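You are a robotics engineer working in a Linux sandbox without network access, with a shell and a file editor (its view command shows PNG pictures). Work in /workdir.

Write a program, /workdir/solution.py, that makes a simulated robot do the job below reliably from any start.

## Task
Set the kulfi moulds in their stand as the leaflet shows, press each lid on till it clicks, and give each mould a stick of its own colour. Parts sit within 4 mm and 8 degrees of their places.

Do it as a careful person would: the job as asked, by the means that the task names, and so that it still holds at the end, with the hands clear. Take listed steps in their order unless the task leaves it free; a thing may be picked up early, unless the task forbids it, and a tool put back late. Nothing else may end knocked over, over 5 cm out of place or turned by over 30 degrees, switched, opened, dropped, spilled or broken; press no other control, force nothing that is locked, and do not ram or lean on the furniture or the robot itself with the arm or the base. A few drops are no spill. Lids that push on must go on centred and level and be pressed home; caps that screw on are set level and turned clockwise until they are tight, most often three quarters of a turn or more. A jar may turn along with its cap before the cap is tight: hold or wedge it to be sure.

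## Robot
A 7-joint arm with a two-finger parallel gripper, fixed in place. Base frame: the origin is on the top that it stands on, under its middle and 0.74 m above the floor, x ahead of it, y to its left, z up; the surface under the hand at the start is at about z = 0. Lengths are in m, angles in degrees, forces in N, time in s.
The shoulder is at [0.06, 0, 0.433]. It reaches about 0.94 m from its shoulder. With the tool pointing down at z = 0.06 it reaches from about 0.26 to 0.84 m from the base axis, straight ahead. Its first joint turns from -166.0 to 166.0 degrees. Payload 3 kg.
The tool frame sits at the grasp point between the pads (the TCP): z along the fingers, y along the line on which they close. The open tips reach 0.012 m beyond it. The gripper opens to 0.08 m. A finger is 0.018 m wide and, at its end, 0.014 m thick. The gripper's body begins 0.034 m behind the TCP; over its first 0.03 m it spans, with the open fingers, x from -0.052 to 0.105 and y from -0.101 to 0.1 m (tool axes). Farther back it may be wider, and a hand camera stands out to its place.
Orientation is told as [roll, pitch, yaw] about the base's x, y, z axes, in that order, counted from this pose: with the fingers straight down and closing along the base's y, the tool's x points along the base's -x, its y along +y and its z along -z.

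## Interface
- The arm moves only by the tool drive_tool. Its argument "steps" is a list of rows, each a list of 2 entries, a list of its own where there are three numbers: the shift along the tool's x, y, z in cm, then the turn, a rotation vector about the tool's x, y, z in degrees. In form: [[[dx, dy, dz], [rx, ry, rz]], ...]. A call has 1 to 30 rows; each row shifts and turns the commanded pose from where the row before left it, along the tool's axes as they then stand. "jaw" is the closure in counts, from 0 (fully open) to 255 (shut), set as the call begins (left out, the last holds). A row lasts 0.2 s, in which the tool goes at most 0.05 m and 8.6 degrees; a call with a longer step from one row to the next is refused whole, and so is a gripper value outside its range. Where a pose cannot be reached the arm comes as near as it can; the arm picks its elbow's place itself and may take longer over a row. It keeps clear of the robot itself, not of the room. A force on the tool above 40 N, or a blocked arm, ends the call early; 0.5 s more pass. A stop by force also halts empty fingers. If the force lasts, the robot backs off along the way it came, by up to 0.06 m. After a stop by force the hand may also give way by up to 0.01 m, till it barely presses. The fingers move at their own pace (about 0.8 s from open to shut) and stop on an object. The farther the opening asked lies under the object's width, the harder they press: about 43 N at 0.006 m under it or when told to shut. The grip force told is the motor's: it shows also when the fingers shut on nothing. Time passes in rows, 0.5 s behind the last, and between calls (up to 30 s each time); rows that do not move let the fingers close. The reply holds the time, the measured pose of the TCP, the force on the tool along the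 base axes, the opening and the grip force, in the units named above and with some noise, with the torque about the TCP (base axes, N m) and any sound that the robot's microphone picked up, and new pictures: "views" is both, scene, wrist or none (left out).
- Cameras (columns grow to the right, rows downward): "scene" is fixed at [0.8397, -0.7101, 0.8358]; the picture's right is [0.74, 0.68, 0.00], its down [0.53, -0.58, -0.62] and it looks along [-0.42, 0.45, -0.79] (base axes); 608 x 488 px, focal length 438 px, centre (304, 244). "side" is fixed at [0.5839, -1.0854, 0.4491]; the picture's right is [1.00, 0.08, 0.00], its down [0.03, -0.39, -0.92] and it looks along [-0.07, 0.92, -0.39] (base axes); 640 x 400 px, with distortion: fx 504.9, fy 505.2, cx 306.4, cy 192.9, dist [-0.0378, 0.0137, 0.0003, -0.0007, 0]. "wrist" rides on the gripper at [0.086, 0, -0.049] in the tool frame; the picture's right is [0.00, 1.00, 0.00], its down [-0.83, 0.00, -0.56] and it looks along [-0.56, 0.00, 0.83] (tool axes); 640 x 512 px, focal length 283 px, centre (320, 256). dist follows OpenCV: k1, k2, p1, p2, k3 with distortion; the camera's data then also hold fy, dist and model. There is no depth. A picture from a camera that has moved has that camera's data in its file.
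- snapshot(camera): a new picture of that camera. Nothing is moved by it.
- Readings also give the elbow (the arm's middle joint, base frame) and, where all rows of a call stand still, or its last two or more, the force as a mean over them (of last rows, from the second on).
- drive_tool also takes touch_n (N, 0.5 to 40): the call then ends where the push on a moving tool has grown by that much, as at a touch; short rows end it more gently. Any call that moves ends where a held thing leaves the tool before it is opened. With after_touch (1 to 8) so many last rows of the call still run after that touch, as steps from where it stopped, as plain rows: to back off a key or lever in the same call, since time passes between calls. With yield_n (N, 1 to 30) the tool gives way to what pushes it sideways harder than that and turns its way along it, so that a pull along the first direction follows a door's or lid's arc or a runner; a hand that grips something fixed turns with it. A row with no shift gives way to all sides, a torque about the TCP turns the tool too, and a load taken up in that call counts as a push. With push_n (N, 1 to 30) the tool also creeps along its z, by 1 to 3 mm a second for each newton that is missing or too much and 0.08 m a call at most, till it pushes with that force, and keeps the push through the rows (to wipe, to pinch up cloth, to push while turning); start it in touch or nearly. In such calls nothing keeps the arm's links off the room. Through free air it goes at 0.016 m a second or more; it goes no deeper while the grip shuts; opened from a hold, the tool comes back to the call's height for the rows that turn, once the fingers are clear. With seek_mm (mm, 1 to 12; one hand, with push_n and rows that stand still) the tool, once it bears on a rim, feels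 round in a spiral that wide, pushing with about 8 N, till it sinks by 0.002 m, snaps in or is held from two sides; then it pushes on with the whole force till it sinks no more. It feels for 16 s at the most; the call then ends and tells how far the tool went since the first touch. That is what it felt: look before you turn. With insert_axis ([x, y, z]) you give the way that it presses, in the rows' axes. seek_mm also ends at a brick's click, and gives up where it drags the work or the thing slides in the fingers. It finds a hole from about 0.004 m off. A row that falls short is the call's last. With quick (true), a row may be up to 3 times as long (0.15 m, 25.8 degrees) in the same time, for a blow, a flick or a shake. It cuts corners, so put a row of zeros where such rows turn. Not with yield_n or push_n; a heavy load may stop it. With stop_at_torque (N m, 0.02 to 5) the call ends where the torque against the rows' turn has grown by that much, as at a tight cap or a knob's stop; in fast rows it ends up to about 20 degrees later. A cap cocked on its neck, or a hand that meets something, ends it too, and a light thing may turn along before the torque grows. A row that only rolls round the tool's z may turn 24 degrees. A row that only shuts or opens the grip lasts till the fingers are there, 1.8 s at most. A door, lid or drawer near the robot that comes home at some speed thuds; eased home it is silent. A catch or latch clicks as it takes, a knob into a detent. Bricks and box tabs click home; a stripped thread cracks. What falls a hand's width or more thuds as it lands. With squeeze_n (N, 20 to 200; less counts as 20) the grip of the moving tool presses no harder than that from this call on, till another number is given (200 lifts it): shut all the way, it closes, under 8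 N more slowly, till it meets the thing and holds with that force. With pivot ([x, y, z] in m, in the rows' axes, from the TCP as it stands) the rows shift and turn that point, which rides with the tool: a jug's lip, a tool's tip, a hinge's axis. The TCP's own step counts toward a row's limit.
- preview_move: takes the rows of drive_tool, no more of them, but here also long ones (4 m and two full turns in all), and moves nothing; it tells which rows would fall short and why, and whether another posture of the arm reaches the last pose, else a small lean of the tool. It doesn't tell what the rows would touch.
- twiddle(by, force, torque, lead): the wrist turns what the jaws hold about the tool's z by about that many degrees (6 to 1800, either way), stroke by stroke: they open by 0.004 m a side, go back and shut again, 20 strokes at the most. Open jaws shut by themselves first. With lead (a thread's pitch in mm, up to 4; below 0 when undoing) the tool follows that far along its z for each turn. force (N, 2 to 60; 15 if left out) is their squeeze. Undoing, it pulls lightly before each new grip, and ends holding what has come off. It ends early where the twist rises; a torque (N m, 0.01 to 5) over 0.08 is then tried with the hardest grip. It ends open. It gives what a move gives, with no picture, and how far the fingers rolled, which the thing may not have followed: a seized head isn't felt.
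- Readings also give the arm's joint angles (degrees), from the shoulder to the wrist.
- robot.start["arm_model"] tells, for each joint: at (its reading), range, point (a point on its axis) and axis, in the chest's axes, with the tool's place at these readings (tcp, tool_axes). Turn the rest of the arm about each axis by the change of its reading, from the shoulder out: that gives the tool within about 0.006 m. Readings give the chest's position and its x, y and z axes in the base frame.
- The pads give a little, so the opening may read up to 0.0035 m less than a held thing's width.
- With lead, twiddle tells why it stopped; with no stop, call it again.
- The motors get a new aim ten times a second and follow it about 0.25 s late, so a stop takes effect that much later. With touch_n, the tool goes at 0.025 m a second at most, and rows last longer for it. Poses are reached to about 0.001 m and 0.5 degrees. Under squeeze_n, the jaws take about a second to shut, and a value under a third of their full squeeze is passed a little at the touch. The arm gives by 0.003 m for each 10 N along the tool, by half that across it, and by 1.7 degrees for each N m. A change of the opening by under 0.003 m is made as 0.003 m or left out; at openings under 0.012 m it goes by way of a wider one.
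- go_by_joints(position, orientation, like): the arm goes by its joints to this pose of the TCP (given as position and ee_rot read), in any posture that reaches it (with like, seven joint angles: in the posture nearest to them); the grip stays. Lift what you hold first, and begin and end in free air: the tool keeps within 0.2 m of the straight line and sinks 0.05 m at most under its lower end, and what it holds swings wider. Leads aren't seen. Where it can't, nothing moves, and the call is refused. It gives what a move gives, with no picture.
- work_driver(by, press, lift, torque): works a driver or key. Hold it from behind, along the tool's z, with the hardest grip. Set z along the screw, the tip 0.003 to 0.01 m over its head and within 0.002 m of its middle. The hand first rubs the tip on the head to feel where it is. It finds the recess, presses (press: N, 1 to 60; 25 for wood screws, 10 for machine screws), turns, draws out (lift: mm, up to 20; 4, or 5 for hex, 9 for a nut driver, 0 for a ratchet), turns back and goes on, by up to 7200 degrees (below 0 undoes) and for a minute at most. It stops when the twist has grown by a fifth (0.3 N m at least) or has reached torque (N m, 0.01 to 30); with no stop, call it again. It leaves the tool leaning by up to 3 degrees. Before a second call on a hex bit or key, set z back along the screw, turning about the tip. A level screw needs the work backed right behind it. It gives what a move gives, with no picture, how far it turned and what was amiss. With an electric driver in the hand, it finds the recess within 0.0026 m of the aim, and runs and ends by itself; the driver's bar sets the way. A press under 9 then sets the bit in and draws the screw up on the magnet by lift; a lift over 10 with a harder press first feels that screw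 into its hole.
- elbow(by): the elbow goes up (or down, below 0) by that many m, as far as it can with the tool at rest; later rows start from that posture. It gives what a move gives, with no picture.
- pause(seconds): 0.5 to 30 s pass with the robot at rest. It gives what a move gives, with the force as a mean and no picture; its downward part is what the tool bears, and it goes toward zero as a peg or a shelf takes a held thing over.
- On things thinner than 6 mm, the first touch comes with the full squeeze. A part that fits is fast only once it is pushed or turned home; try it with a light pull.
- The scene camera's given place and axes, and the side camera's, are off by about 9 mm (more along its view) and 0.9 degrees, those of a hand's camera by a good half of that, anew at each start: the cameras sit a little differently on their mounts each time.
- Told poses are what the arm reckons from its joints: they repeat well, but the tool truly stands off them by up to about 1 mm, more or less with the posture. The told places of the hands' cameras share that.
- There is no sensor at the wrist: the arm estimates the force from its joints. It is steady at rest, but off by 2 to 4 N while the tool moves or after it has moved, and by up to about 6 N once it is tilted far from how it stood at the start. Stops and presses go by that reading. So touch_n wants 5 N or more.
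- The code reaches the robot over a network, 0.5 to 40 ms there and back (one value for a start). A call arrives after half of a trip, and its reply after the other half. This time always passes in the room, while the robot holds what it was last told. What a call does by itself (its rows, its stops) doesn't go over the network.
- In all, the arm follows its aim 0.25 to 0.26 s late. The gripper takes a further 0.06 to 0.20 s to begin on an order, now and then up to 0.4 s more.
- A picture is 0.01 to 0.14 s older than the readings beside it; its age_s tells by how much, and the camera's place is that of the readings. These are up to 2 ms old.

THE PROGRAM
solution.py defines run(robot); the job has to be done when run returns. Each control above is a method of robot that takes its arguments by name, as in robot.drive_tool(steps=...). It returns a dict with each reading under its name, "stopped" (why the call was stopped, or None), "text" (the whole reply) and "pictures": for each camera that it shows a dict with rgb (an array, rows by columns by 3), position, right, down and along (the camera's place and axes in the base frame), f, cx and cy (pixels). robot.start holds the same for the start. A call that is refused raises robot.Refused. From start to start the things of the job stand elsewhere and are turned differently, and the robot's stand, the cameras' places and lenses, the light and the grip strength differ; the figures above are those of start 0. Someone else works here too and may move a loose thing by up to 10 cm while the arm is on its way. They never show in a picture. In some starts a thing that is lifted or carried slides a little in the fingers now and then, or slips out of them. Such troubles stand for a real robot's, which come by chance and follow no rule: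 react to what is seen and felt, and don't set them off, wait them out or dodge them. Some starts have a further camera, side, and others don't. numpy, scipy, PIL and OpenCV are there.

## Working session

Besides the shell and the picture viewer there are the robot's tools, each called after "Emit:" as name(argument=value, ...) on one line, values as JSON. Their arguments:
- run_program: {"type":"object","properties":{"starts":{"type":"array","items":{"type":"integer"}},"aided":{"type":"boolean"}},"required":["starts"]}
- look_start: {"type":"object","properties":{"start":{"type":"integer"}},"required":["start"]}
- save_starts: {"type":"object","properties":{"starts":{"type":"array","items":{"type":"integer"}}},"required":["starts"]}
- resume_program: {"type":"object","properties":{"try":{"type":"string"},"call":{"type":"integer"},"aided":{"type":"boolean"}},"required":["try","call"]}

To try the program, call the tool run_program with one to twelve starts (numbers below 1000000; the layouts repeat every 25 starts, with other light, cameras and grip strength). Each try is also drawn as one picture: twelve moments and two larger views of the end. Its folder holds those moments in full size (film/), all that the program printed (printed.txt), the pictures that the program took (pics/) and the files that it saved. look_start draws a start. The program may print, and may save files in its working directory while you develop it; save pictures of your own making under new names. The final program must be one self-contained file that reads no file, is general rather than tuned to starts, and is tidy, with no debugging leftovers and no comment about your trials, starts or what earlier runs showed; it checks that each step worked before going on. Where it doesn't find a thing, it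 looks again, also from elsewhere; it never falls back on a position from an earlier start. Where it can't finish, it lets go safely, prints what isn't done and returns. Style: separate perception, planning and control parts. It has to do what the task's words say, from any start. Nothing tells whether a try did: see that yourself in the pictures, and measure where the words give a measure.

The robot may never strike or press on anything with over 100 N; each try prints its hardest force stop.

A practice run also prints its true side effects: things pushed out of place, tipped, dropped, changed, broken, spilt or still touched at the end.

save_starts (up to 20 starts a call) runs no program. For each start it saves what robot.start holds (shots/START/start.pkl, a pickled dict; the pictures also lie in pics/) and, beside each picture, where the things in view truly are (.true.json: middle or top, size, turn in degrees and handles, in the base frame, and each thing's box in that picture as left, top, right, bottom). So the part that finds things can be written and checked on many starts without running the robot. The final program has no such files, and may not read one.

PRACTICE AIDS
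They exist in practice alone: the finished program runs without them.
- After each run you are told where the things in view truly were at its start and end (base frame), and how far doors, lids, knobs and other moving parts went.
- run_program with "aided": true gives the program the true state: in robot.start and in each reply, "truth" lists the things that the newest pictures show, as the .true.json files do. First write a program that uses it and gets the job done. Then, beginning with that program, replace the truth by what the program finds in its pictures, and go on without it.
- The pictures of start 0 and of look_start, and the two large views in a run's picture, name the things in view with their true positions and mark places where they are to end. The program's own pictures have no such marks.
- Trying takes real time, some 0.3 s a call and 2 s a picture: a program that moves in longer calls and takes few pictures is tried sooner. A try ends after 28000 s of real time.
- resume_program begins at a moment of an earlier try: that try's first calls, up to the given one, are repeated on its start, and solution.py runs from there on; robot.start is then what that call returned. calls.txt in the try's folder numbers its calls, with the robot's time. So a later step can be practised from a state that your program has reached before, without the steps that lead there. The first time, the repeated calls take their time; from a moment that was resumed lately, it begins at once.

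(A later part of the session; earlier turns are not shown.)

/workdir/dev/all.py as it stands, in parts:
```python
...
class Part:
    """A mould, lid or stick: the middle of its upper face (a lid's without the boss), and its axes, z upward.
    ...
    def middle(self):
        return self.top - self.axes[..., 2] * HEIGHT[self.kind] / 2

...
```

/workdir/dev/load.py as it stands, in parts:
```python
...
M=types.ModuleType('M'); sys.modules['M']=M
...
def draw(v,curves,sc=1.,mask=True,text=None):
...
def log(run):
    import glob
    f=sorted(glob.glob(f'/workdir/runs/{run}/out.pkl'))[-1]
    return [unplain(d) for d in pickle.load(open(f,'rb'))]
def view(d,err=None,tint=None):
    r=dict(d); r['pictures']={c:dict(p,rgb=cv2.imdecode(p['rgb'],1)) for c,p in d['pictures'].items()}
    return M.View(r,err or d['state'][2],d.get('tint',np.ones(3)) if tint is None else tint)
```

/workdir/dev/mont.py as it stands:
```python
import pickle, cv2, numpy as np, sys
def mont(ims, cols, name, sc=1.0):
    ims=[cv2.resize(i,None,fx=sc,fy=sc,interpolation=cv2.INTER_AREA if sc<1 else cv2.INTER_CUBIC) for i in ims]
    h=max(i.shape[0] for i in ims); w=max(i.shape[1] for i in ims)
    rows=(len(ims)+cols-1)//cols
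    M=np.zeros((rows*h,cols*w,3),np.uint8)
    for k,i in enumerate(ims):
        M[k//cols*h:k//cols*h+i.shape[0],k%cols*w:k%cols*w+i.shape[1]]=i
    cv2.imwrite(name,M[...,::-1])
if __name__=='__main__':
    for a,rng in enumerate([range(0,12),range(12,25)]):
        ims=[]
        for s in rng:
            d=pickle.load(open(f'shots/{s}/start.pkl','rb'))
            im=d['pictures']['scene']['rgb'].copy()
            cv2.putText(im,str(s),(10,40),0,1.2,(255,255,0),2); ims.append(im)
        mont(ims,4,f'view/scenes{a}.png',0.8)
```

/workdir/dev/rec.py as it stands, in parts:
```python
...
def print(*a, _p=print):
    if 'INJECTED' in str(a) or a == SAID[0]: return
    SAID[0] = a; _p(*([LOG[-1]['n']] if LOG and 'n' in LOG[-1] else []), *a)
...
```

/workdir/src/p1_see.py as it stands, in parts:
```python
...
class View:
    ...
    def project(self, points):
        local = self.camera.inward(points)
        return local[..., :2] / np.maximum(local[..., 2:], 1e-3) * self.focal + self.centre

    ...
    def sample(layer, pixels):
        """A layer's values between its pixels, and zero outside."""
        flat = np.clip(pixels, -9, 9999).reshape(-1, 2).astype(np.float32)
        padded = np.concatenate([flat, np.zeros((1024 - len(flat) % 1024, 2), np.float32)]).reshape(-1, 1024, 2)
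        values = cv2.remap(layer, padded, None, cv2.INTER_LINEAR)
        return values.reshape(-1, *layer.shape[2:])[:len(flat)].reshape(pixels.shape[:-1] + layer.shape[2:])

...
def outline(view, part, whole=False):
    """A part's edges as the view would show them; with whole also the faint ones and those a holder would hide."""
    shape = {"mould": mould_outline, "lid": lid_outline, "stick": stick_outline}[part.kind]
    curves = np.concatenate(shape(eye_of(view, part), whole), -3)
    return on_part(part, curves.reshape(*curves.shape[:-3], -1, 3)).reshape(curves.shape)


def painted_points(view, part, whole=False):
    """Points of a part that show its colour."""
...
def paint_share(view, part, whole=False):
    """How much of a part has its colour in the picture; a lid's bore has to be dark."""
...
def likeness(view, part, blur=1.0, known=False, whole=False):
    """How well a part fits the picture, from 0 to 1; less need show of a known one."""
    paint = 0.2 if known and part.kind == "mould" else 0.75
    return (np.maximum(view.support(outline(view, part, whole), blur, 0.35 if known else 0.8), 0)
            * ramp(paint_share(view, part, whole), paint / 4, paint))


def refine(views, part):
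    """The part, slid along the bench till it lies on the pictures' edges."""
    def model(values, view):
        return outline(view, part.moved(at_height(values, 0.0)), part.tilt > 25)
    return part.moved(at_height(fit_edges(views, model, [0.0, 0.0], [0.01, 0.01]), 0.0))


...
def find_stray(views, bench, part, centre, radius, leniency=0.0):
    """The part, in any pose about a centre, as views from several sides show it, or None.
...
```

Emit:
run_program(starts=[12,791,767,745,728,6,766,603])

```text
start 12: the program ran to its end; ended at 2701 s after 1455 calls; force stops 0; side effects: kulfi mould0 on the floor; picture: runs/028_start12/film.png
truly, at the start (base frame, m): kulfi stand middle [0.523, 0.168, 0.024], turned 3.0 degrees; yellow kulfi mould middle [0.259, 0.186, 0.046], turned -6.0 degrees; yellow kulfi stick middle [0.344, 0.239, 0.06], turned -6.0 degrees; green kulfi mould middle [0.337, 0.177, 0.046], turned -6.0 degrees; green kulfi stick middle [0.189, 0.256, 0.06], turned -6.0 degrees; pink kulfi mould middle [0.182, 0.195, 0.046], turned -6.0 degrees; pink kulfi stick middle [0.266, 0.247, 0.06], turned -6.0 degrees; pink kulfi mould middle [0.786, 0.182, 0.046], turned -5.0 degrees; pink kulfi stick middle [0.869, 0.236, 0.06], turned -5.0 degrees; green kulfi mould middle [0.864, 0.175, 0.046], turned -5.0 degrees; green kulfi stick middle [0.714, 0.25, 0.06], turned -5.0 degrees; yellow kulfi mould middle [0.709, 0.189, 0.046], turned -5.0 degrees; yellow kulfi stick middle [0.792, 0.244, 0.06], turned -5.0 degrees; mould lid middle [0.174, 0.125, 0.016], turned -6.0 degrees; mould lid middle [0.252, 0.116, 0.016], turned -6.0 degrees; mould lid middle [0.329, 0.108, 0.016], turned -6.0 degrees
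truly, at the end (base frame, m): kulfi stand middle [0.523, 0.168, 0.024], turned 3.0 degrees; yellow kulfi mould middle [0.668, -0.331, -0.722], turned -142.0 degrees; yellow kulfi stick middle [0.344, 0.239, 0.06], turned -6.0 degrees; green kulfi mould middle [0.522, 0.203, 0.046], turned -25.0 degrees; green kulfi stick middle [0.189, 0.256, 0.06], turned -6.0 degrees; pink kulfi mould middle [0.457, 0.131, 0.046], turned -23.0 degrees; pink kulfi stick middle [0.266, 0.247, 0.06], turned -6.0 degrees; pink kulfi mould middle [0.59, 0.205, 0.046], turned -27.0 degrees; pink kulfi stick middle [0.869, 0.236, 0.06], turned -5.0 degrees; green kulfi mould middle [0.526, 0.134, 0.046], turned 9.0 degrees; green kulfi stick middle [0.714, 0.25, 0.06], turned -5.0 degrees; yellow kulfi mould middle [0.454, 0.198, 0.046], turned 150.0 degrees; yellow kulfi stick middle [0.792, 0.244, 0.06], turned -5.0 degrees; mould lid middle [0.174, 0.125, 0.016], turned -6.0 degrees; mould lid middle [0.252, 0.116, 0.016], turned -6.0 degrees; mould lid middle [0.329, 0.108, 0.016], turned -6.0 degrees
43 Looking again: a move fell short: stopped in row 3: the held thing left the tool; the commanded pose is now the measured one
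93 Looking again: the yellow mould left the fingers
390 Looking again: a move fell short: stopped in row 4: the force on the tool changed by as much as was asked; the commanded pose now lies on the row's line, as far along as the tool got
435 Looking again: no mould for the back left place was found in reach
566 Looking again: a move fell short: stopped in row 5: the force on the tool changed by as much as was asked; the commanded pose now lies on the row's line, as far along as the tool got
575 Looking again: a move fell short: stopped in row 4: the force on the tool changed by as much as was asked; the commanded pose now lies on the row's line, as far along as the tool got
584 Looking again: the yellow mould left the fingers
783 Looking again: a move fell short: stopped in row 3: the held thing left the tool; the commanded pose is now the measured one
1038 Looking again: no mould for the front right place was found in reach
1455 Not done: no mould in the front right place; no lid in the back left place; no lid in the back middle place; no lid in the back right place; no lid in the front left place; no lid in the front middle place; no lid in the front right place; no stick in the back left place; no stick in the back middle place; no stick in the back right place; no stick in the front left place; no stick in the front middle place; no stick in the front right place
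cpu 232

start 791: the program ran to its end; ended at 842 s after 522 calls; force stops 0; side effects: none; picture: runs/028_start791/film.png
truly, at the start (base frame, m): kulfi stand middle [0.522, 0.141, 0.024], turned 3.0 degrees; yellow kulfi mould middle [0.253, 0.178, 0.046], turned -10.0 degrees; yellow kulfi stick middle [0.341, 0.226, 0.06], turned -10.0 degrees; green kulfi mould middle [0.33, 0.165, 0.046], turned -10.0 degrees; green kulfi stick middle [0.187, 0.253, 0.06], turned -10.0 degrees; pink kulfi mould middle [0.176, 0.191, 0.046], turned -10.0 degrees; pink kulfi stick middle [0.263, 0.238, 0.06], turned -10.0 degrees; pink kulfi mould middle [0.775, 0.17, 0.046], turned -3.0 degrees; pink kulfi stick middle [0.857, 0.226, 0.06], turned -3.0 degrees; green kulfi mould middle [0.853, 0.165, 0.046], turned -3.0 degrees; green kulfi stick middle [0.701, 0.237, 0.06], turned -3.0 degrees; yellow kulfi mould middle [0.697, 0.175, 0.046], turned -3.0 degrees; yellow kulfi stick middle [0.779, 0.232, 0.06], turned -3.0 degrees; mould lid middle [0.165, 0.122, 0.016], turned -10.0 degrees; mould lid middle [0.241, 0.109, 0.016], turned -10.0 degrees; mould lid middle [0.318, 0.096, 0.016], turned -10.0 degrees
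truly, at the end (base frame, m): kulfi stand middle [0.522, 0.141, 0.024], turned 3.0 degrees; yellow kulfi mould middle [0.592, 0.111, 0.046], turned -121.0 degrees; yellow kulfi stick middle [0.453, 0.172, 0.082], turned -16.0 degrees; green kulfi mould middle [0.521, 0.176, 0.046], turned -31.0 degrees; green kulfi stick middle [0.525, 0.108, 0.082], turned -10.0 degrees; pink kulfi mould middle [0.457, 0.104, 0.046], turned -34.0 degrees; pink kulfi stick middle [0.589, 0.18, 0.082], turned -9.0 degrees; pink kulfi mould middle [0.589, 0.179, 0.046], turned -17.0 degrees; pink kulfi stick middle [0.457, 0.104, 0.082], turned -26.0 degrees; green kulfi mould middle [0.525, 0.107, 0.046], turned 18.0 degrees; green kulfi stick middle [0.521, 0.175, 0.082], turned -4.0 degrees; yellow kulfi mould middle [0.453, 0.172, 0.046], turned -5.0 degrees; yellow kulfi stick middle [0.592, 0.111, 0.082], turned -2.0 degrees; mould lid middle [0.592, 0.111, 0.082], turned 27.0 degrees; mould lid middle [0.525, 0.107, 0.082], turned -8.0 degrees; mould lid middle [0.589, 0.179, 0.082], turned -11.0 degrees
328 Looking again: the fingers missed the white lid
522 Done.
cpu 78

start 767: the program ran to its end; ended at 906 s after 546 calls; force stops 0; side effects: none; picture: runs/028_start767/film.png
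truly, at the start (base frame, m): kulfi stand middle [0.434, 0.173, 0.024], turned -137.0 degrees; yellow kulfi mould middle [0.672, 0.327, 0.046], turned -132.0 degrees; yellow kulfi stick middle [0.666, 0.228, 0.06], turned -132.0 degrees; green kulfi mould middle [0.62, 0.269, 0.046], turned -132.0 degrees; green kulfi stick middle [0.77, 0.344, 0.06], turned -132.0 degrees; pink kulfi mould middle [0.724, 0.385, 0.046], turned -132.0 degrees; pink kulfi stick middle [0.717, 0.287, 0.06], turned -132.0 degrees; pink kulfi mould middle [0.283, -0.042, 0.046], turned -127.0 degrees; pink kulfi stick middle [0.284, -0.142, 0.06], turned -127.0 degrees; green kulfi mould middle [0.236, -0.105, 0.046], turned -127.0 degrees; green kulfi stick middle [0.38, -0.018, 0.06], turned -127.0 degrees; yellow kulfi mould middle [0.33, 0.02, 0.046], turned -127.0 degrees; yellow kulfi stick middle [0.333, -0.08, 0.06], turned -127.0 degrees; mould lid middle [0.671, 0.432, 0.016], turned -132.0 degrees; mould lid middle [0.619, 0.374, 0.016], turned -132.0 degrees; mould lid middle [0.568, 0.315, 0.016], turned -132.0 degrees
truly, at the end (base frame, m): kulfi stand middle [0.434, 0.173, 0.024], turned -137.0 degrees; yellow kulfi mould middle [0.508, 0.195, 0.046], turned -106.0 degrees; yellow kulfi stick middle [0.508, 0.196, 0.082], turned -127.0 degrees; green kulfi mould middle [0.459, 0.149, 0.046], turned -127.0 degrees; green kulfi stick middle [0.412, 0.198, 0.082], turned -127.0 degrees; pink kulfi mould middle [0.408, 0.102, 0.046], turned -136.0 degrees; pink kulfi stick middle [0.409, 0.103, 0.082], turned -128.0 degrees; pink kulfi mould middle [0.461, 0.245, 0.046], turned -120.0 degrees; pink kulfi stick middle [0.461, 0.245, 0.082], turned -124.0 degrees;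 green kulfi mould middle [0.411, 0.198, 0.046], turned -127.0 degrees; green kulfi stick middle [0.459, 0.149, 0.082], turned -122.0 degrees; yellow kulfi mould middle [0.361, 0.152, 0.046], turned -125.0 degrees; yellow kulfi stick middle [0.361, 0.152, 0.082], turned -128.0 degrees; mould lid middle [0.408, 0.102, 0.082], turned -141.0 degrees; mould lid middle [0.459, 0.149, 0.082], turned -165.0 degrees; mould lid middle [0.508, 0.195, 0.082], turned -130.0 degrees
432 Looking again: a move fell short: stopped in row 4: the held thing left the tool; the commanded pose is now the measured one
499 Looking again: a move fell short: out of reach
546 Done.
cpu 80

start 745: the program ran to its end; ended at 810 s after 498 calls; force stops 0; side effects: none; picture: runs/028_start745/film.png
truly, at the start (base frame, m): kulfi stand middle [0.526, 0.145, 0.024], turned 5.0 degrees; yellow kulfi mould middle [0.253, 0.193, 0.046], turned -5.0 degrees; yellow kulfi stick middle [0.337, 0.248, 0.06], turned -5.0 degrees; green kulfi mould middle [0.331, 0.186, 0.046], turned -5.0 degrees; green kulfi stick middle [0.182, 0.262, 0.06], turned -5.0 degrees; pink kulfi mould middle [0.176, 0.2, 0.046], turned -5.0 degrees; pink kulfi stick middle [0.259, 0.254, 0.06], turned -5.0 degrees; pink kulfi mould middle [0.787, 0.177, 0.046], turned -4.0 degrees; pink kulfi stick middle [0.869, 0.231, 0.06], turned -4.0 degrees; green kulfi mould middle [0.864, 0.17, 0.046], turned -4.0 degrees; green kulfi stick middle [0.714, 0.245, 0.06], turned -4.0 degrees; yellow kulfi mould middle [0.709, 0.183, 0.046], turned -4.0 degrees; yellow kulfi stick middle [0.792, 0.239, 0.06], turned -4.0 degrees; mould lid middle [0.169, 0.13, 0.016], turned -5.0 degrees; mould lid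 middle [0.247, 0.123, 0.016], turned -5.0 degrees; mould lid middle [0.325, 0.116, 0.016], turned -5.0 degrees
truly, at the end (base frame, m): kulfi stand middle [0.526, 0.145, 0.024], turned 5.0 degrees; yellow kulfi mould middle [0.598, 0.117, 0.046], turned -8.0 degrees; yellow kulfi stick middle [0.457, 0.175, 0.082], turned -5.0 degrees; green kulfi mould middle [0.524, 0.179, 0.046], turned -18.0 degrees; green kulfi stick middle [0.53, 0.112, 0.082], turned -7.0 degrees; pink kulfi mould middle [0.462, 0.106, 0.046], turned -30.0 degrees; pink kulfi stick middle [0.592, 0.185, 0.082], turned -6.0 degrees; pink kulfi mould middle [0.592, 0.185, 0.046], turned -18.0 degrees; pink kulfi stick middle [0.462, 0.106, 0.082], turned -4.0 degrees; green kulfi mould middle [0.529, 0.112, 0.046], turned -23.0 degrees; green kulfi stick middle [0.524, 0.179, 0.082], turned -5.0 degrees; yellow kulfi mould middle [0.456, 0.174, 0.046], turned -7.0 degrees; yellow kulfi stick middle [0.598, 0.117, 0.082], turned -3.0 degrees; mould lid middle [0.598, 0.117, 0.082], turned 34.0 degrees; mould lid middle [0.529, 0.112, 0.082], turned -6.0 degrees; mould lid middle [0.592, 0.185, 0.082], turned -4.0 degrees
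498 Done.
cpu 73

start 728: the program ran to its end; ended at 778 s after 476 calls; force stops 0; side effects: none; picture: runs/028_start728/film.png
truly, at the start (base frame, m): kulfi stand middle [0.523, 0.186, 0.024], turned 4.0 degrees; yellow kulfi mould middle [0.27, 0.191, 0.046], turned 0.0 degrees; yellow kulfi stick middle [0.348, 0.253, 0.06], turned 0.0 degrees; green kulfi mould middle [0.348, 0.191, 0.046], turned 0.0 degrees; green kulfi stick middle [0.192, 0.253, 0.06], turned 0.0 degrees; pink kulfi mould middle [0.192, 0.191, 0.046], turned 0.0 degrees; pink kulfi stick middle [0.27, 0.252, 0.06], turned 0.0 degrees; pink kulfi mould middle [0.814, 0.186, 0.046], turned 4.0 degrees; pink kulfi stick middle [0.888, 0.252, 0.06], turned 4.0 degrees; green kulfi mould middle [0.892, 0.192, 0.046], turned 4.0 degrees; green kulfi stick middle [0.732, 0.243, 0.06], turned 4.0 degrees; yellow kulfi mould middle [0.736, 0.181, 0.046], turned 4.0 degrees; yellow kulfi stick middle [0.81, 0.248, 0.06], turned 4.0 degrees; mould lid middle [0.192, 0.121, 0.016], turned 0.0 degrees; mould lid middle [0.27, 0.121, 0.016], turned 0.0 degrees; mould lid middle [0.348, 0.121, 0.016], turned 0.0 degrees
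truly, at the end (base frame, m): kulfi stand middle [0.523, 0.186, 0.024], turned 4.0 degrees; yellow kulfi mould middle [0.593, 0.156, 0.046], turned 3.0 degrees; yellow kulfi stick middle [0.454, 0.216, 0.082], turned -3.0 degrees; green kulfi mould middle [0.521, 0.219, 0.046], turned 1.0 degrees; green kulfi stick middle [0.525, 0.153, 0.082], turned -2.0 degrees; pink kulfi mould middle [0.457, 0.148, 0.046], turned -17.0 degrees; pink kulfi stick middle [0.589, 0.225, 0.082], turned 1.0 degrees; pink kulfi mould middle [0.589, 0.224, 0.046], turned -27.0 degrees; pink kulfi stick middle [0.457, 0.149, 0.082], turned -175.0 degrees; green kulfi mould middle [0.525, 0.153, 0.046], turned 118.0 degrees; green kulfi stick middle [0.522, 0.22, 0.082], turned -1.0 degrees; yellow kulfi mould middle [0.453, 0.216, 0.046], turned 7.0 degrees; yellow kulfi stick middle [0.593, 0.157, 0.082], turned 1.0 degrees; mould lid middle [0.593, 0.156, 0.082], turned 32.0 degrees; mould lid middle [0.457, 0.148, 0.082], turned -24.0 degrees; mould lid middle [0.521, 0.219, 0.082], turned -7.0 degrees
476 Done.
cpu 63

start 6: the program ran to its end; ended at 1319 s after 766 calls; force stops 0; side effects: none; picture: runs/028_start6/film.png
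truly, at the start (base frame, m): kulfi stand middle [0.499, 0.249, 0.024], turned -133.0 degrees; yellow kulfi mould middle [0.709, 0.391, 0.046], turned -133.0 degrees; yellow kulfi stick middle [0.702, 0.291, 0.06], turned -133.0 degrees; green kulfi mould middle [0.656, 0.334, 0.046], turned -133.0 degrees; green kulfi stick middle [0.808, 0.406, 0.06], turned -133.0 degrees; pink kulfi mould middle [0.762, 0.448, 0.046], turned -133.0 degrees; pink kulfi stick middle [0.754, 0.35, 0.06], turned -133.0 degrees; pink kulfi mould middle [0.361, 0.017, 0.046], turned -135.0 degrees; pink kulfi stick middle [0.349, -0.082, 0.06], turned -135.0 degrees; green kulfi mould middle [0.305, -0.039, 0.046], turned -135.0 degrees; green kulfi stick middle [0.46, 0.028, 0.06], turned -135.0 degrees; yellow kulfi mould middle [0.416, 0.072, 0.046], turned -135.0 degrees; yellow kulfi stick middle [0.404, -0.028, 0.06], turned -135.0 degrees; mould lid middle [0.71, 0.496, 0.016], turned -133.0 degrees; mould lid middle [0.658, 0.438, 0.016], turned -133.0 degrees; mould lid middle [0.605, 0.381, 0.016], turned -133.0 degrees
truly, at the end (base frame, m): kulfi stand middle [0.499, 0.249, 0.024], turned -133.0 degrees; yellow kulfi mould middle [0.428, 0.222, 0.046], turned -132.0 degrees; yellow kulfi stick middle [0.428, 0.222, 0.082], turned -136.0 degrees; green kulfi mould middle [0.525, 0.226, 0.046], turned -135.0 degrees; green kulfi stick middle [0.475, 0.271, 0.082], turned -136.0 degrees; pink kulfi mould middle [0.52, 0.321, 0.046], turned 8.0 degrees; pink kulfi stick middle [0.52, 0.321, 0.082], turned -134.0 degrees; pink kulfi mould middle [0.479, 0.176, 0.046], turned 179.0 degrees; pink kulfi stick middle [0.479, 0.176, 0.082], turned -133.0 degrees; green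 kulfi mould middle [0.475, 0.272, 0.046], turned -132.0 degrees; green kulfi stick middle [0.525, 0.226, 0.082], turned -134.0 degrees; yellow kulfi mould middle [0.571, 0.275, 0.046], turned -138.0 degrees; yellow kulfi stick middle [0.571, 0.275, 0.082], turned -147.0 degrees; mould lid middle [0.475, 0.272, 0.082], turned 34.0 degrees; mould lid middle [0.479, 0.176, 0.082], turned -164.0 degrees; mould lid middle [0.571, 0.275, 0.082], turned -139.0 degrees
90 Looking again: a move fell short: stopped in row 3: the held thing left the tool; the commanded pose is now the measured one
280 Looking again: the stand is no longer where it was
609 Looking again: a move fell short: stopped in row 4: the held thing left the tool; the commanded pose is now the measured one
766 Done.
cpu 109

start 766: the program ran to its end; ended at 835 s after 511 calls; force stops 0; side effects: none; picture: runs/028_start766/film.png
truly, at the start (base frame, m): kulfi stand middle [0.522, 0.141, 0.024], turned 3.0 degrees; yellow kulfi mould middle [0.253, 0.178, 0.046], turned -10.0 degrees; yellow kulfi stick middle [0.341, 0.226, 0.06], turned -10.0 degrees; green kulfi mould middle [0.33, 0.165, 0.046], turned -10.0 degrees; green kulfi stick middle [0.187, 0.253, 0.06], turned -10.0 degrees; pink kulfi mould middle [0.176, 0.191, 0.046], turned -10.0 degrees; pink kulfi stick middle [0.263, 0.238, 0.06], turned -10.0 degrees; pink kulfi mould middle [0.775, 0.17, 0.046], turned -3.0 degrees; pink kulfi stick middle [0.857, 0.226, 0.06], turned -3.0 degrees; green kulfi mould middle [0.853, 0.165, 0.046], turned -3.0 degrees; green kulfi stick middle [0.701, 0.237, 0.06], turned -3.0 degrees; yellow kulfi mould middle [0.697, 0.175, 0.046], turned -3.0 degrees; yellow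 kulfi stick middle [0.779, 0.232, 0.06], turned -3.0 degrees; mould lid middle [0.165, 0.122, 0.016], turned -10.0 degrees; mould lid middle [0.241, 0.109, 0.016], turned -10.0 degrees; mould lid middle [0.318, 0.096, 0.016], turned -10.0 degrees
truly, at the end (base frame, m): kulfi stand middle [0.522, 0.141, 0.024], turned 3.0 degrees; yellow kulfi mould middle [0.592, 0.111, 0.046], turned -124.0 degrees; yellow kulfi stick middle [0.453, 0.171, 0.082], turned -6.0 degrees; green kulfi mould middle [0.521, 0.175, 0.046], turned -30.0 degrees; green kulfi stick middle [0.525, 0.108, 0.082], turned -11.0 degrees; pink kulfi mould middle [0.456, 0.103, 0.046], turned -28.0 degrees; pink kulfi stick middle [0.589, 0.18, 0.082], turned -7.0 degrees; pink kulfi mould middle [0.589, 0.179, 0.046], turned -16.0 degrees; pink kulfi stick middle [0.457, 0.103, 0.082], turned -14.0 degrees; green kulfi mould middle [0.525, 0.107, 0.046], turned 18.0 degrees; green kulfi stick middle [0.521, 0.175, 0.082], turned -5.0 degrees; yellow kulfi mould middle [0.453, 0.171, 0.046], turned -6.0 degrees; yellow kulfi stick middle [0.592, 0.112, 0.082], turned -2.0 degrees; mould lid middle [0.592, 0.111, 0.082], turned 28.0 degrees; mould lid middle [0.525, 0.107, 0.082], turned -8.0 degrees; mould lid middle [0.589, 0.179, 0.082], turned -11.0 degrees
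262 Looking again: the white lid is no longer where it was
511 Done.
cpu 76

start 603: the program ran to its end; ended at 919 s after 547 calls; force stops 0; side effects: none; picture: runs/028_start603/film.png
truly, at the start (base frame, m): kulfi stand middle [0.522, 0.186, 0.024], turned 4.0 degrees; yellow kulfi mould middle [0.27, 0.191, 0.046], turned 0.0 degrees; yellow kulfi stick middle [0.348, 0.253, 0.06], turned 0.0 degrees; green kulfi mould middle [0.348, 0.191, 0.046], turned 0.0 degrees; green kulfi stick middle [0.192, 0.253, 0.06], turned 0.0 degrees; pink kulfi mould middle [0.192, 0.191, 0.046], turned 0.0 degrees; pink kulfi stick middle [0.27, 0.252, 0.06], turned 0.0 degrees; pink kulfi mould middle [0.814, 0.187, 0.046], turned 4.0 degrees; pink kulfi stick middle [0.887, 0.253, 0.06], turned 4.0 degrees; green kulfi mould middle [0.892, 0.192, 0.046], turned 4.0 degrees; green kulfi stick middle [0.732, 0.243, 0.06], turned 4.0 degrees; yellow kulfi mould middle [0.736, 0.181, 0.046], turned 4.0 degrees; yellow kulfi stick middle [0.81, 0.249, 0.06], turned 4.0 degrees; mould lid middle [0.192, 0.121, 0.016], turned 0.0 degrees; mould lid middle [0.27, 0.121, 0.016], turned 0.0 degrees; mould lid middle [0.348, 0.121, 0.016], turned 0.0 degrees
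truly, at the end (base frame, m): kulfi stand middle [0.523, 0.186, 0.024], turned 4.0 degrees; yellow kulfi mould middle [0.593, 0.156, 0.046], turned 3.0 degrees; yellow kulfi stick middle [0.454, 0.216, 0.082], turned -2.0 degrees; green kulfi mould middle [0.521, 0.22, 0.046], turned 2.0 degrees; green kulfi stick middle [0.521, 0.221, 0.082], turned 4.0 degrees; pink kulfi mould middle [0.457, 0.148, 0.046], turned -16.0 degrees; pink kulfi stick middle [0.589, 0.225, 0.082], turned 1.0 degrees; pink kulfi mould middle [0.589, 0.225, 0.046], turned -27.0 degrees; pink kulfi stick middle [0.457, 0.148, 0.082], turned 179.0 degrees; green kulfi mould middle [0.524, 0.153, 0.046], turned 130.0 degrees; green kulfi stick middle [0.524, 0.153, 0.082], turned 3.0 degrees; yellow kulfi mould middle [0.453, 0.216, 0.046], turned 7.0 degrees; yellow kulfi stick middle [0.593, 0.157, 0.082], turned 1.0 degrees; mould lid middle [0.593, 0.156, 0.082], turned 32.0 degrees; mould lid middle [0.457, 0.148, 0.082], turned -24.0 degrees; mould lid middle [0.521, 0.22, 0.082], turned -7.0 degrees
356 Looking again: the green stick is no longer where it was
547 Done.
cpu 82
```

```bash
cd /workdir/dev; python - <<'EOF'
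from load import *
L=log('028_start12'); prev=None
for d in L[:-1]:
    if d['n']>800: break
    w='/'.join(x for x in d['where'][-4:] if x not in('drive','move','step','work','<module>')); h=d['state'][1]
    if d['args'].get('jaw')==255:
        p=[p for p in d['state'][0].loose if p.doubtful]
        print(d['n'],'GRIP',d['position'],d['ee_rot'],'w',d['width'],[(str(q),q.middle.round(3),q.axes[:,2].round(2)) for q in p])
    elif h is not None and prev is None: print('   hold',h.top.round(4),round(h.lean),round(h.roll),'depth',h.pinch.depth,'w',d.get('width'))
    elif d.get('stopped') and 'descend' not in w or 'set_down' in w and 'descend' in w or 'thud' in d.get('text',''): print('  ',d['n'],w,d['position'],d['ee_rot'],d['force'],d['width'],(d['stopped'] or '')[:50],'thud' in d['text'])
    prev=h
EOF
```

```text
42 GRIP [0.7075, 0.1891, 0.0818] [-0.2, 0.0, 36.4] w 0.041 [('yellow mould', array([0.708, 0.189, 0.046]), array([0., 0., 1.]))]
   hold [ 0.0001  0.     -0.0012] 0 0 depth 0.005 w 0.0
84 GRIP [0.7093, 0.1903, 0.0808] [0.1, 0.0, 36.5] w 0.0407 [('yellow mould', array([0.709, 0.19 , 0.044]), array([0., 0., 1.]))]
   hold [-0.0001 -0.     -0.001 ] 0 0 depth 0.005 w 0.0407
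338 GRIP [0.3373, 0.1777, 0.082] [0.0, 0.0, 72.6] w 0.0407 [('green mould', array([0.337, 0.178, 0.046]), array([0., 0., 1.])), ('yellow mould', array([0.453, 0.199, 0.045]), array([0., 0., 1.]))]
   hold [ 0.0004  0.     -0.001 ] 0 0 depth 0.005 w 0.0407
361 GRIP [0.7864, 0.1826, 0.0816] [0.0, 0.0, 73.9] w 0.0407 [('pink mould', array([0.786, 0.183, 0.046]), array([0., 0., 1.])), ('yellow mould', array([0.453, 0.199, 0.045]), array([0., 0., 1.]))]
   hold [ 0.0002  0.     -0.0014] 0 0 depth 0.005 w 0.0407
384 GRIP [0.2596, 0.1864, 0.0819] [-0.1, -0.2, 72.8] w 0.041 [('yellow mould', array([0.259, 0.186, 0.046]), array([0., 0., 1.])), ('yellow mould', array([0.453, 0.2  , 0.045]), array([0., 0., 1.]))]
   hold [ 0.0002  0.     -0.0011] 0 0 depth 0.005 w 0.041
   390 place [0.4544, 0.1997, 0.1475] [-0.3, -0.1, 116.6] [0.7, 0.1, -1.4] 0.041 stopped in row 4: the force on the tool changed by False
   399 place [0.4537, 0.2007, 0.1476] [-0.4, -0.4, 146.8] [-0.6, -0.1, -0.6] 0.0407 stopped in row 4: the force on the tool changed by False
   409 set_down/descend [0.5799, 0.0421, 0.0735] [-0.1, -0.3, -95.1] [-1.2, 0.5, 0.4] 0.0407 stopped in row 11: the force on the tool changed b False
560 GRIP [0.582, 0.0421, 0.0716] [0.2, 11.6, -35.7] w 0.0407 [('yellow mould', array([0.576, 0.047, 0.037]), array([ 0.16, -0.12,  0.98]))]
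   hold [ 0.0006  0.     -0.0017] 0 0 depth 0.005 w 0.0407
   566 place [0.4546, 0.1988, 0.1454] [0.2, 11.4, -43.1] [0.6, -0.6, -1.1] 0.0407 stopped in row 5: the force on the tool changed by False
   575 place [0.4543, 0.1985, 0.1453] [0.0, 10.9, -43.3] [-1.4, -1.6, -0.4] 0.0407 stopped in row 4: the force on the tool changed by False
   584 set_down/descend [0.5809, 0.006, 0.087] [0.1, 11.4, -119.2] [-1.2, -0.2, -1.6] 0.004 stopped in row 3: the held thing left the tool; th False
   586 reorient/set_jaws [0.5805, 0.0052, 0.2505] [0.1, 11.3, -119.2] [-1.1, -0.3, -1.8] 0.0799  True
   588 reorient/inspect_stand/look_at/fly_to [0.5233, 0.1696, 0.32] [0.0, 0.1, 90.0] [0.4, -0.7, -0.7] 0.0799  True
781 GRIP [0.4515, 0.2021, 0.0811] [-0.1, 13.9, 132.8] w 0.041 [('yellow mould', array([0.457, 0.196, 0.045]), array([-0.16,  0.17,  0.97]))]
   hold [-0.0002  0.     -0.0009] 0 0 depth 0.005 w 0.041
   783 pick [0.4421, 0.2111, 0.2053] [0.2, 13.9, 132.9] [0.6, 0.1, -1.7] 0.0115 stopped in row 3: the held thing left the tool; th False
```

View /workdir/runs/028_start12/film.png

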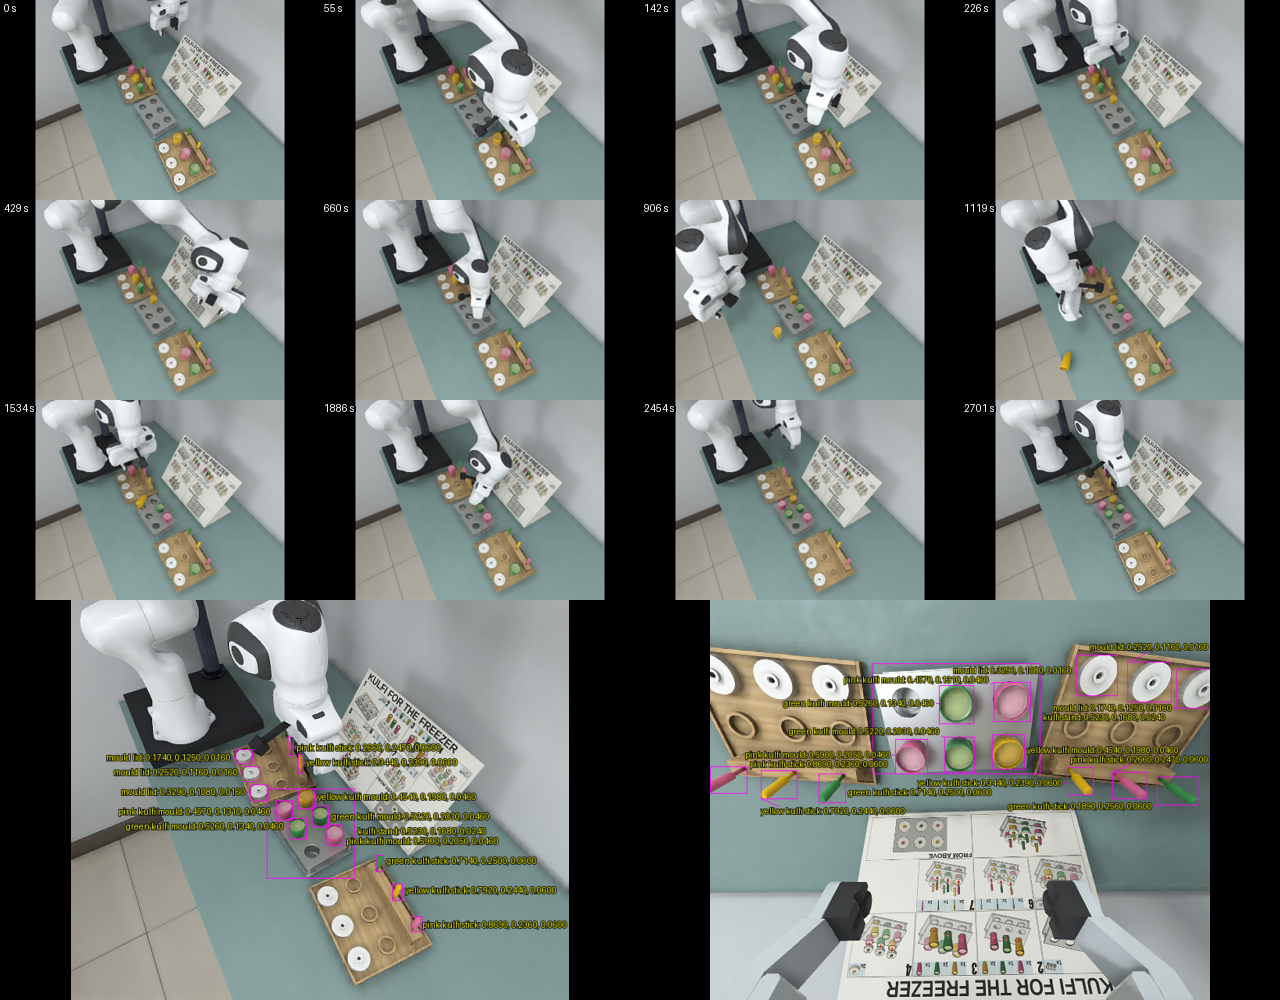

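```bash
cd /workdir/dev
cat > t27.py <<'EOF'
from load import *
from dataclasses import replace
L=log('028_start12'); ims=[]
P=[d for d in L[:-1] if d.get('pictures')]
print([(d['n'],'ex' if 'examine' in d['where'] else 'se') for d in P if 93<d['n']<135 or 410<d['n']<430])
for a,top in ((95,[.454,.1985,.083]),(411,[.580,.042,.075])):
    ds=[d for d in P if d['n']>a and ('examine' in d['where'] or 'search_lacking' in d['where'])][:3]
    b=ds[-1]['state'][0]; vs=[view(d) for d in ds]; u=M.Part('mould','yellow',np.array(top),doubtful=True); u=M.refine(vs,u)
    f=M.find_stray(vs,b,u,u.middle,.045,.9)
    for p in (u,f):
        print(p.middle,round(p.tilt),[round(float(M.likeness(v,p,1.,whole=True)),2) for v in vs],'paint',[round(float(M.paint_share(v,p,True)),2) for v in vs],'upper',[round(float(M.likeness(v,p,1.)),2) for v in vs],[round(float(M.paint_share(v,p)),2) for v in vs])
    for v in vs:
        h=cv2.cvtColor(v.sample(v.image,v.project(M.painted_points(v,u,True)))[None]/255,cv2.COLOR_RGB2HSV)[0]; print('  hue',h[:,0].round().astype(int),'sat',(100*h[:,1]).astype(int))
        im=draw(v,[M.outline(v,f,True)],2); x,y=(np.array([640,512])-v.project(u.middle))*2
        im=cv2.copyMakeBorder(im,150,150,150,150,0); ims.append(im[int(y):int(y)+300,int(x):int(x)+300])
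mont(ims,3,'/workdir/view/a.png',1)
EOF
python t27.py
```

```text
[(99, 'se'), (103, 'se'), (107, 'se'), (111, 'se'), (115, 'ex'), (119, 'ex'), (123, 'ex'), (127, 'se'), (131, 'se'), (415, 'ex'), (419, 'ex'), (423, 'ex'), (427, 'ex')]
[0.4534 0.2003 0.0455] 0 [0.44, 0.03, 0.42] paint [0.5, 0.21, 0.47] upper [0.97, 0.29, 0.94] [0.79, 0.36, 0.81]
[0.4509 0.1999 0.0751] 154 [0.34, 0.03, 0.94] paint [0.72, 0.24, 0.81] upper [0.04, 0.0, 0.83] [0.25, 0.14, 0.7]
  hue [ 43  45  49  37  38  40  37  14 282  41  41  43] sat [69 69 72 25 26 38  6  1  1 89 90 86]
  hue [ 41  40  38  33  35  36 289  37  33  36  33  34] sat [47 58 56 11 13 19  1  7  7 65 54 49]
  hue [53 45 43 41 38 38 29 22 28 46 43 41] sat [75 74 57 45 33 18  4  4  5 86 91 90]
[0.5798 0.0437 0.0375] 0 [0.0, 0.75, 0.0] paint [0.17, 0.63, 0.0] upper [0.0, 0.97, 0.0] [0.0, 0.99, 0.0]
[0.583  0.0395 0.0345] 0 [0.03, 0.78, 0.0] paint [0.35, 0.65, 0.17] upper [0.0, 0.97, 0.0] [0.0, 1.0, 0.0]
  hue [  0   0   0  49  47   0 126  49  60   0   0   0] sat [ 0  0  0 37 73  0  9 41 18  0  0  0]
  hue [ 42  45  46  47  45  48 114  47  65  39  39  38] sat [69 73 70 44 66 55  7 25 20 87 81 85]
  hue [ 0  0  0  0  0 48  0 55 72  0  0  0] sat [ 0  0  0  0  0 47  0 27 16  0  0  0]Traceback (most recent call last):
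  File "/workdir/dev/t27.py", line 16, in <module>
    mont(ims,3,'/workdir/view/a.png',1)
    ~~~~^^^^^^^^^^^^^^^^^^^^^^^^^^^^^^^
  File "/workdir/dev/mont.py", line 3, in mont
    ims=[cv2.resize(i,None,fx=sc,fy=sc,interpolation=cv2.INTER_AREA if sc<1 else cv2.INTER_CUBIC) for i in ims]
         ~~~~~~~~~~^^^^^^^^^^^^^^^^^^^^^^^^^^^^^^^^^^^^^^^^^^^^^^^^^^^^^^^^^^^^^^^^^^^^^^^^^^^^^^
cv2.error: OpenCV(4.12.0) /io/opencv/modules/imgproc/src/resize.cpp:4208: error: (-215:Assertion failed) !ssize.empty() in function 'resize'
```

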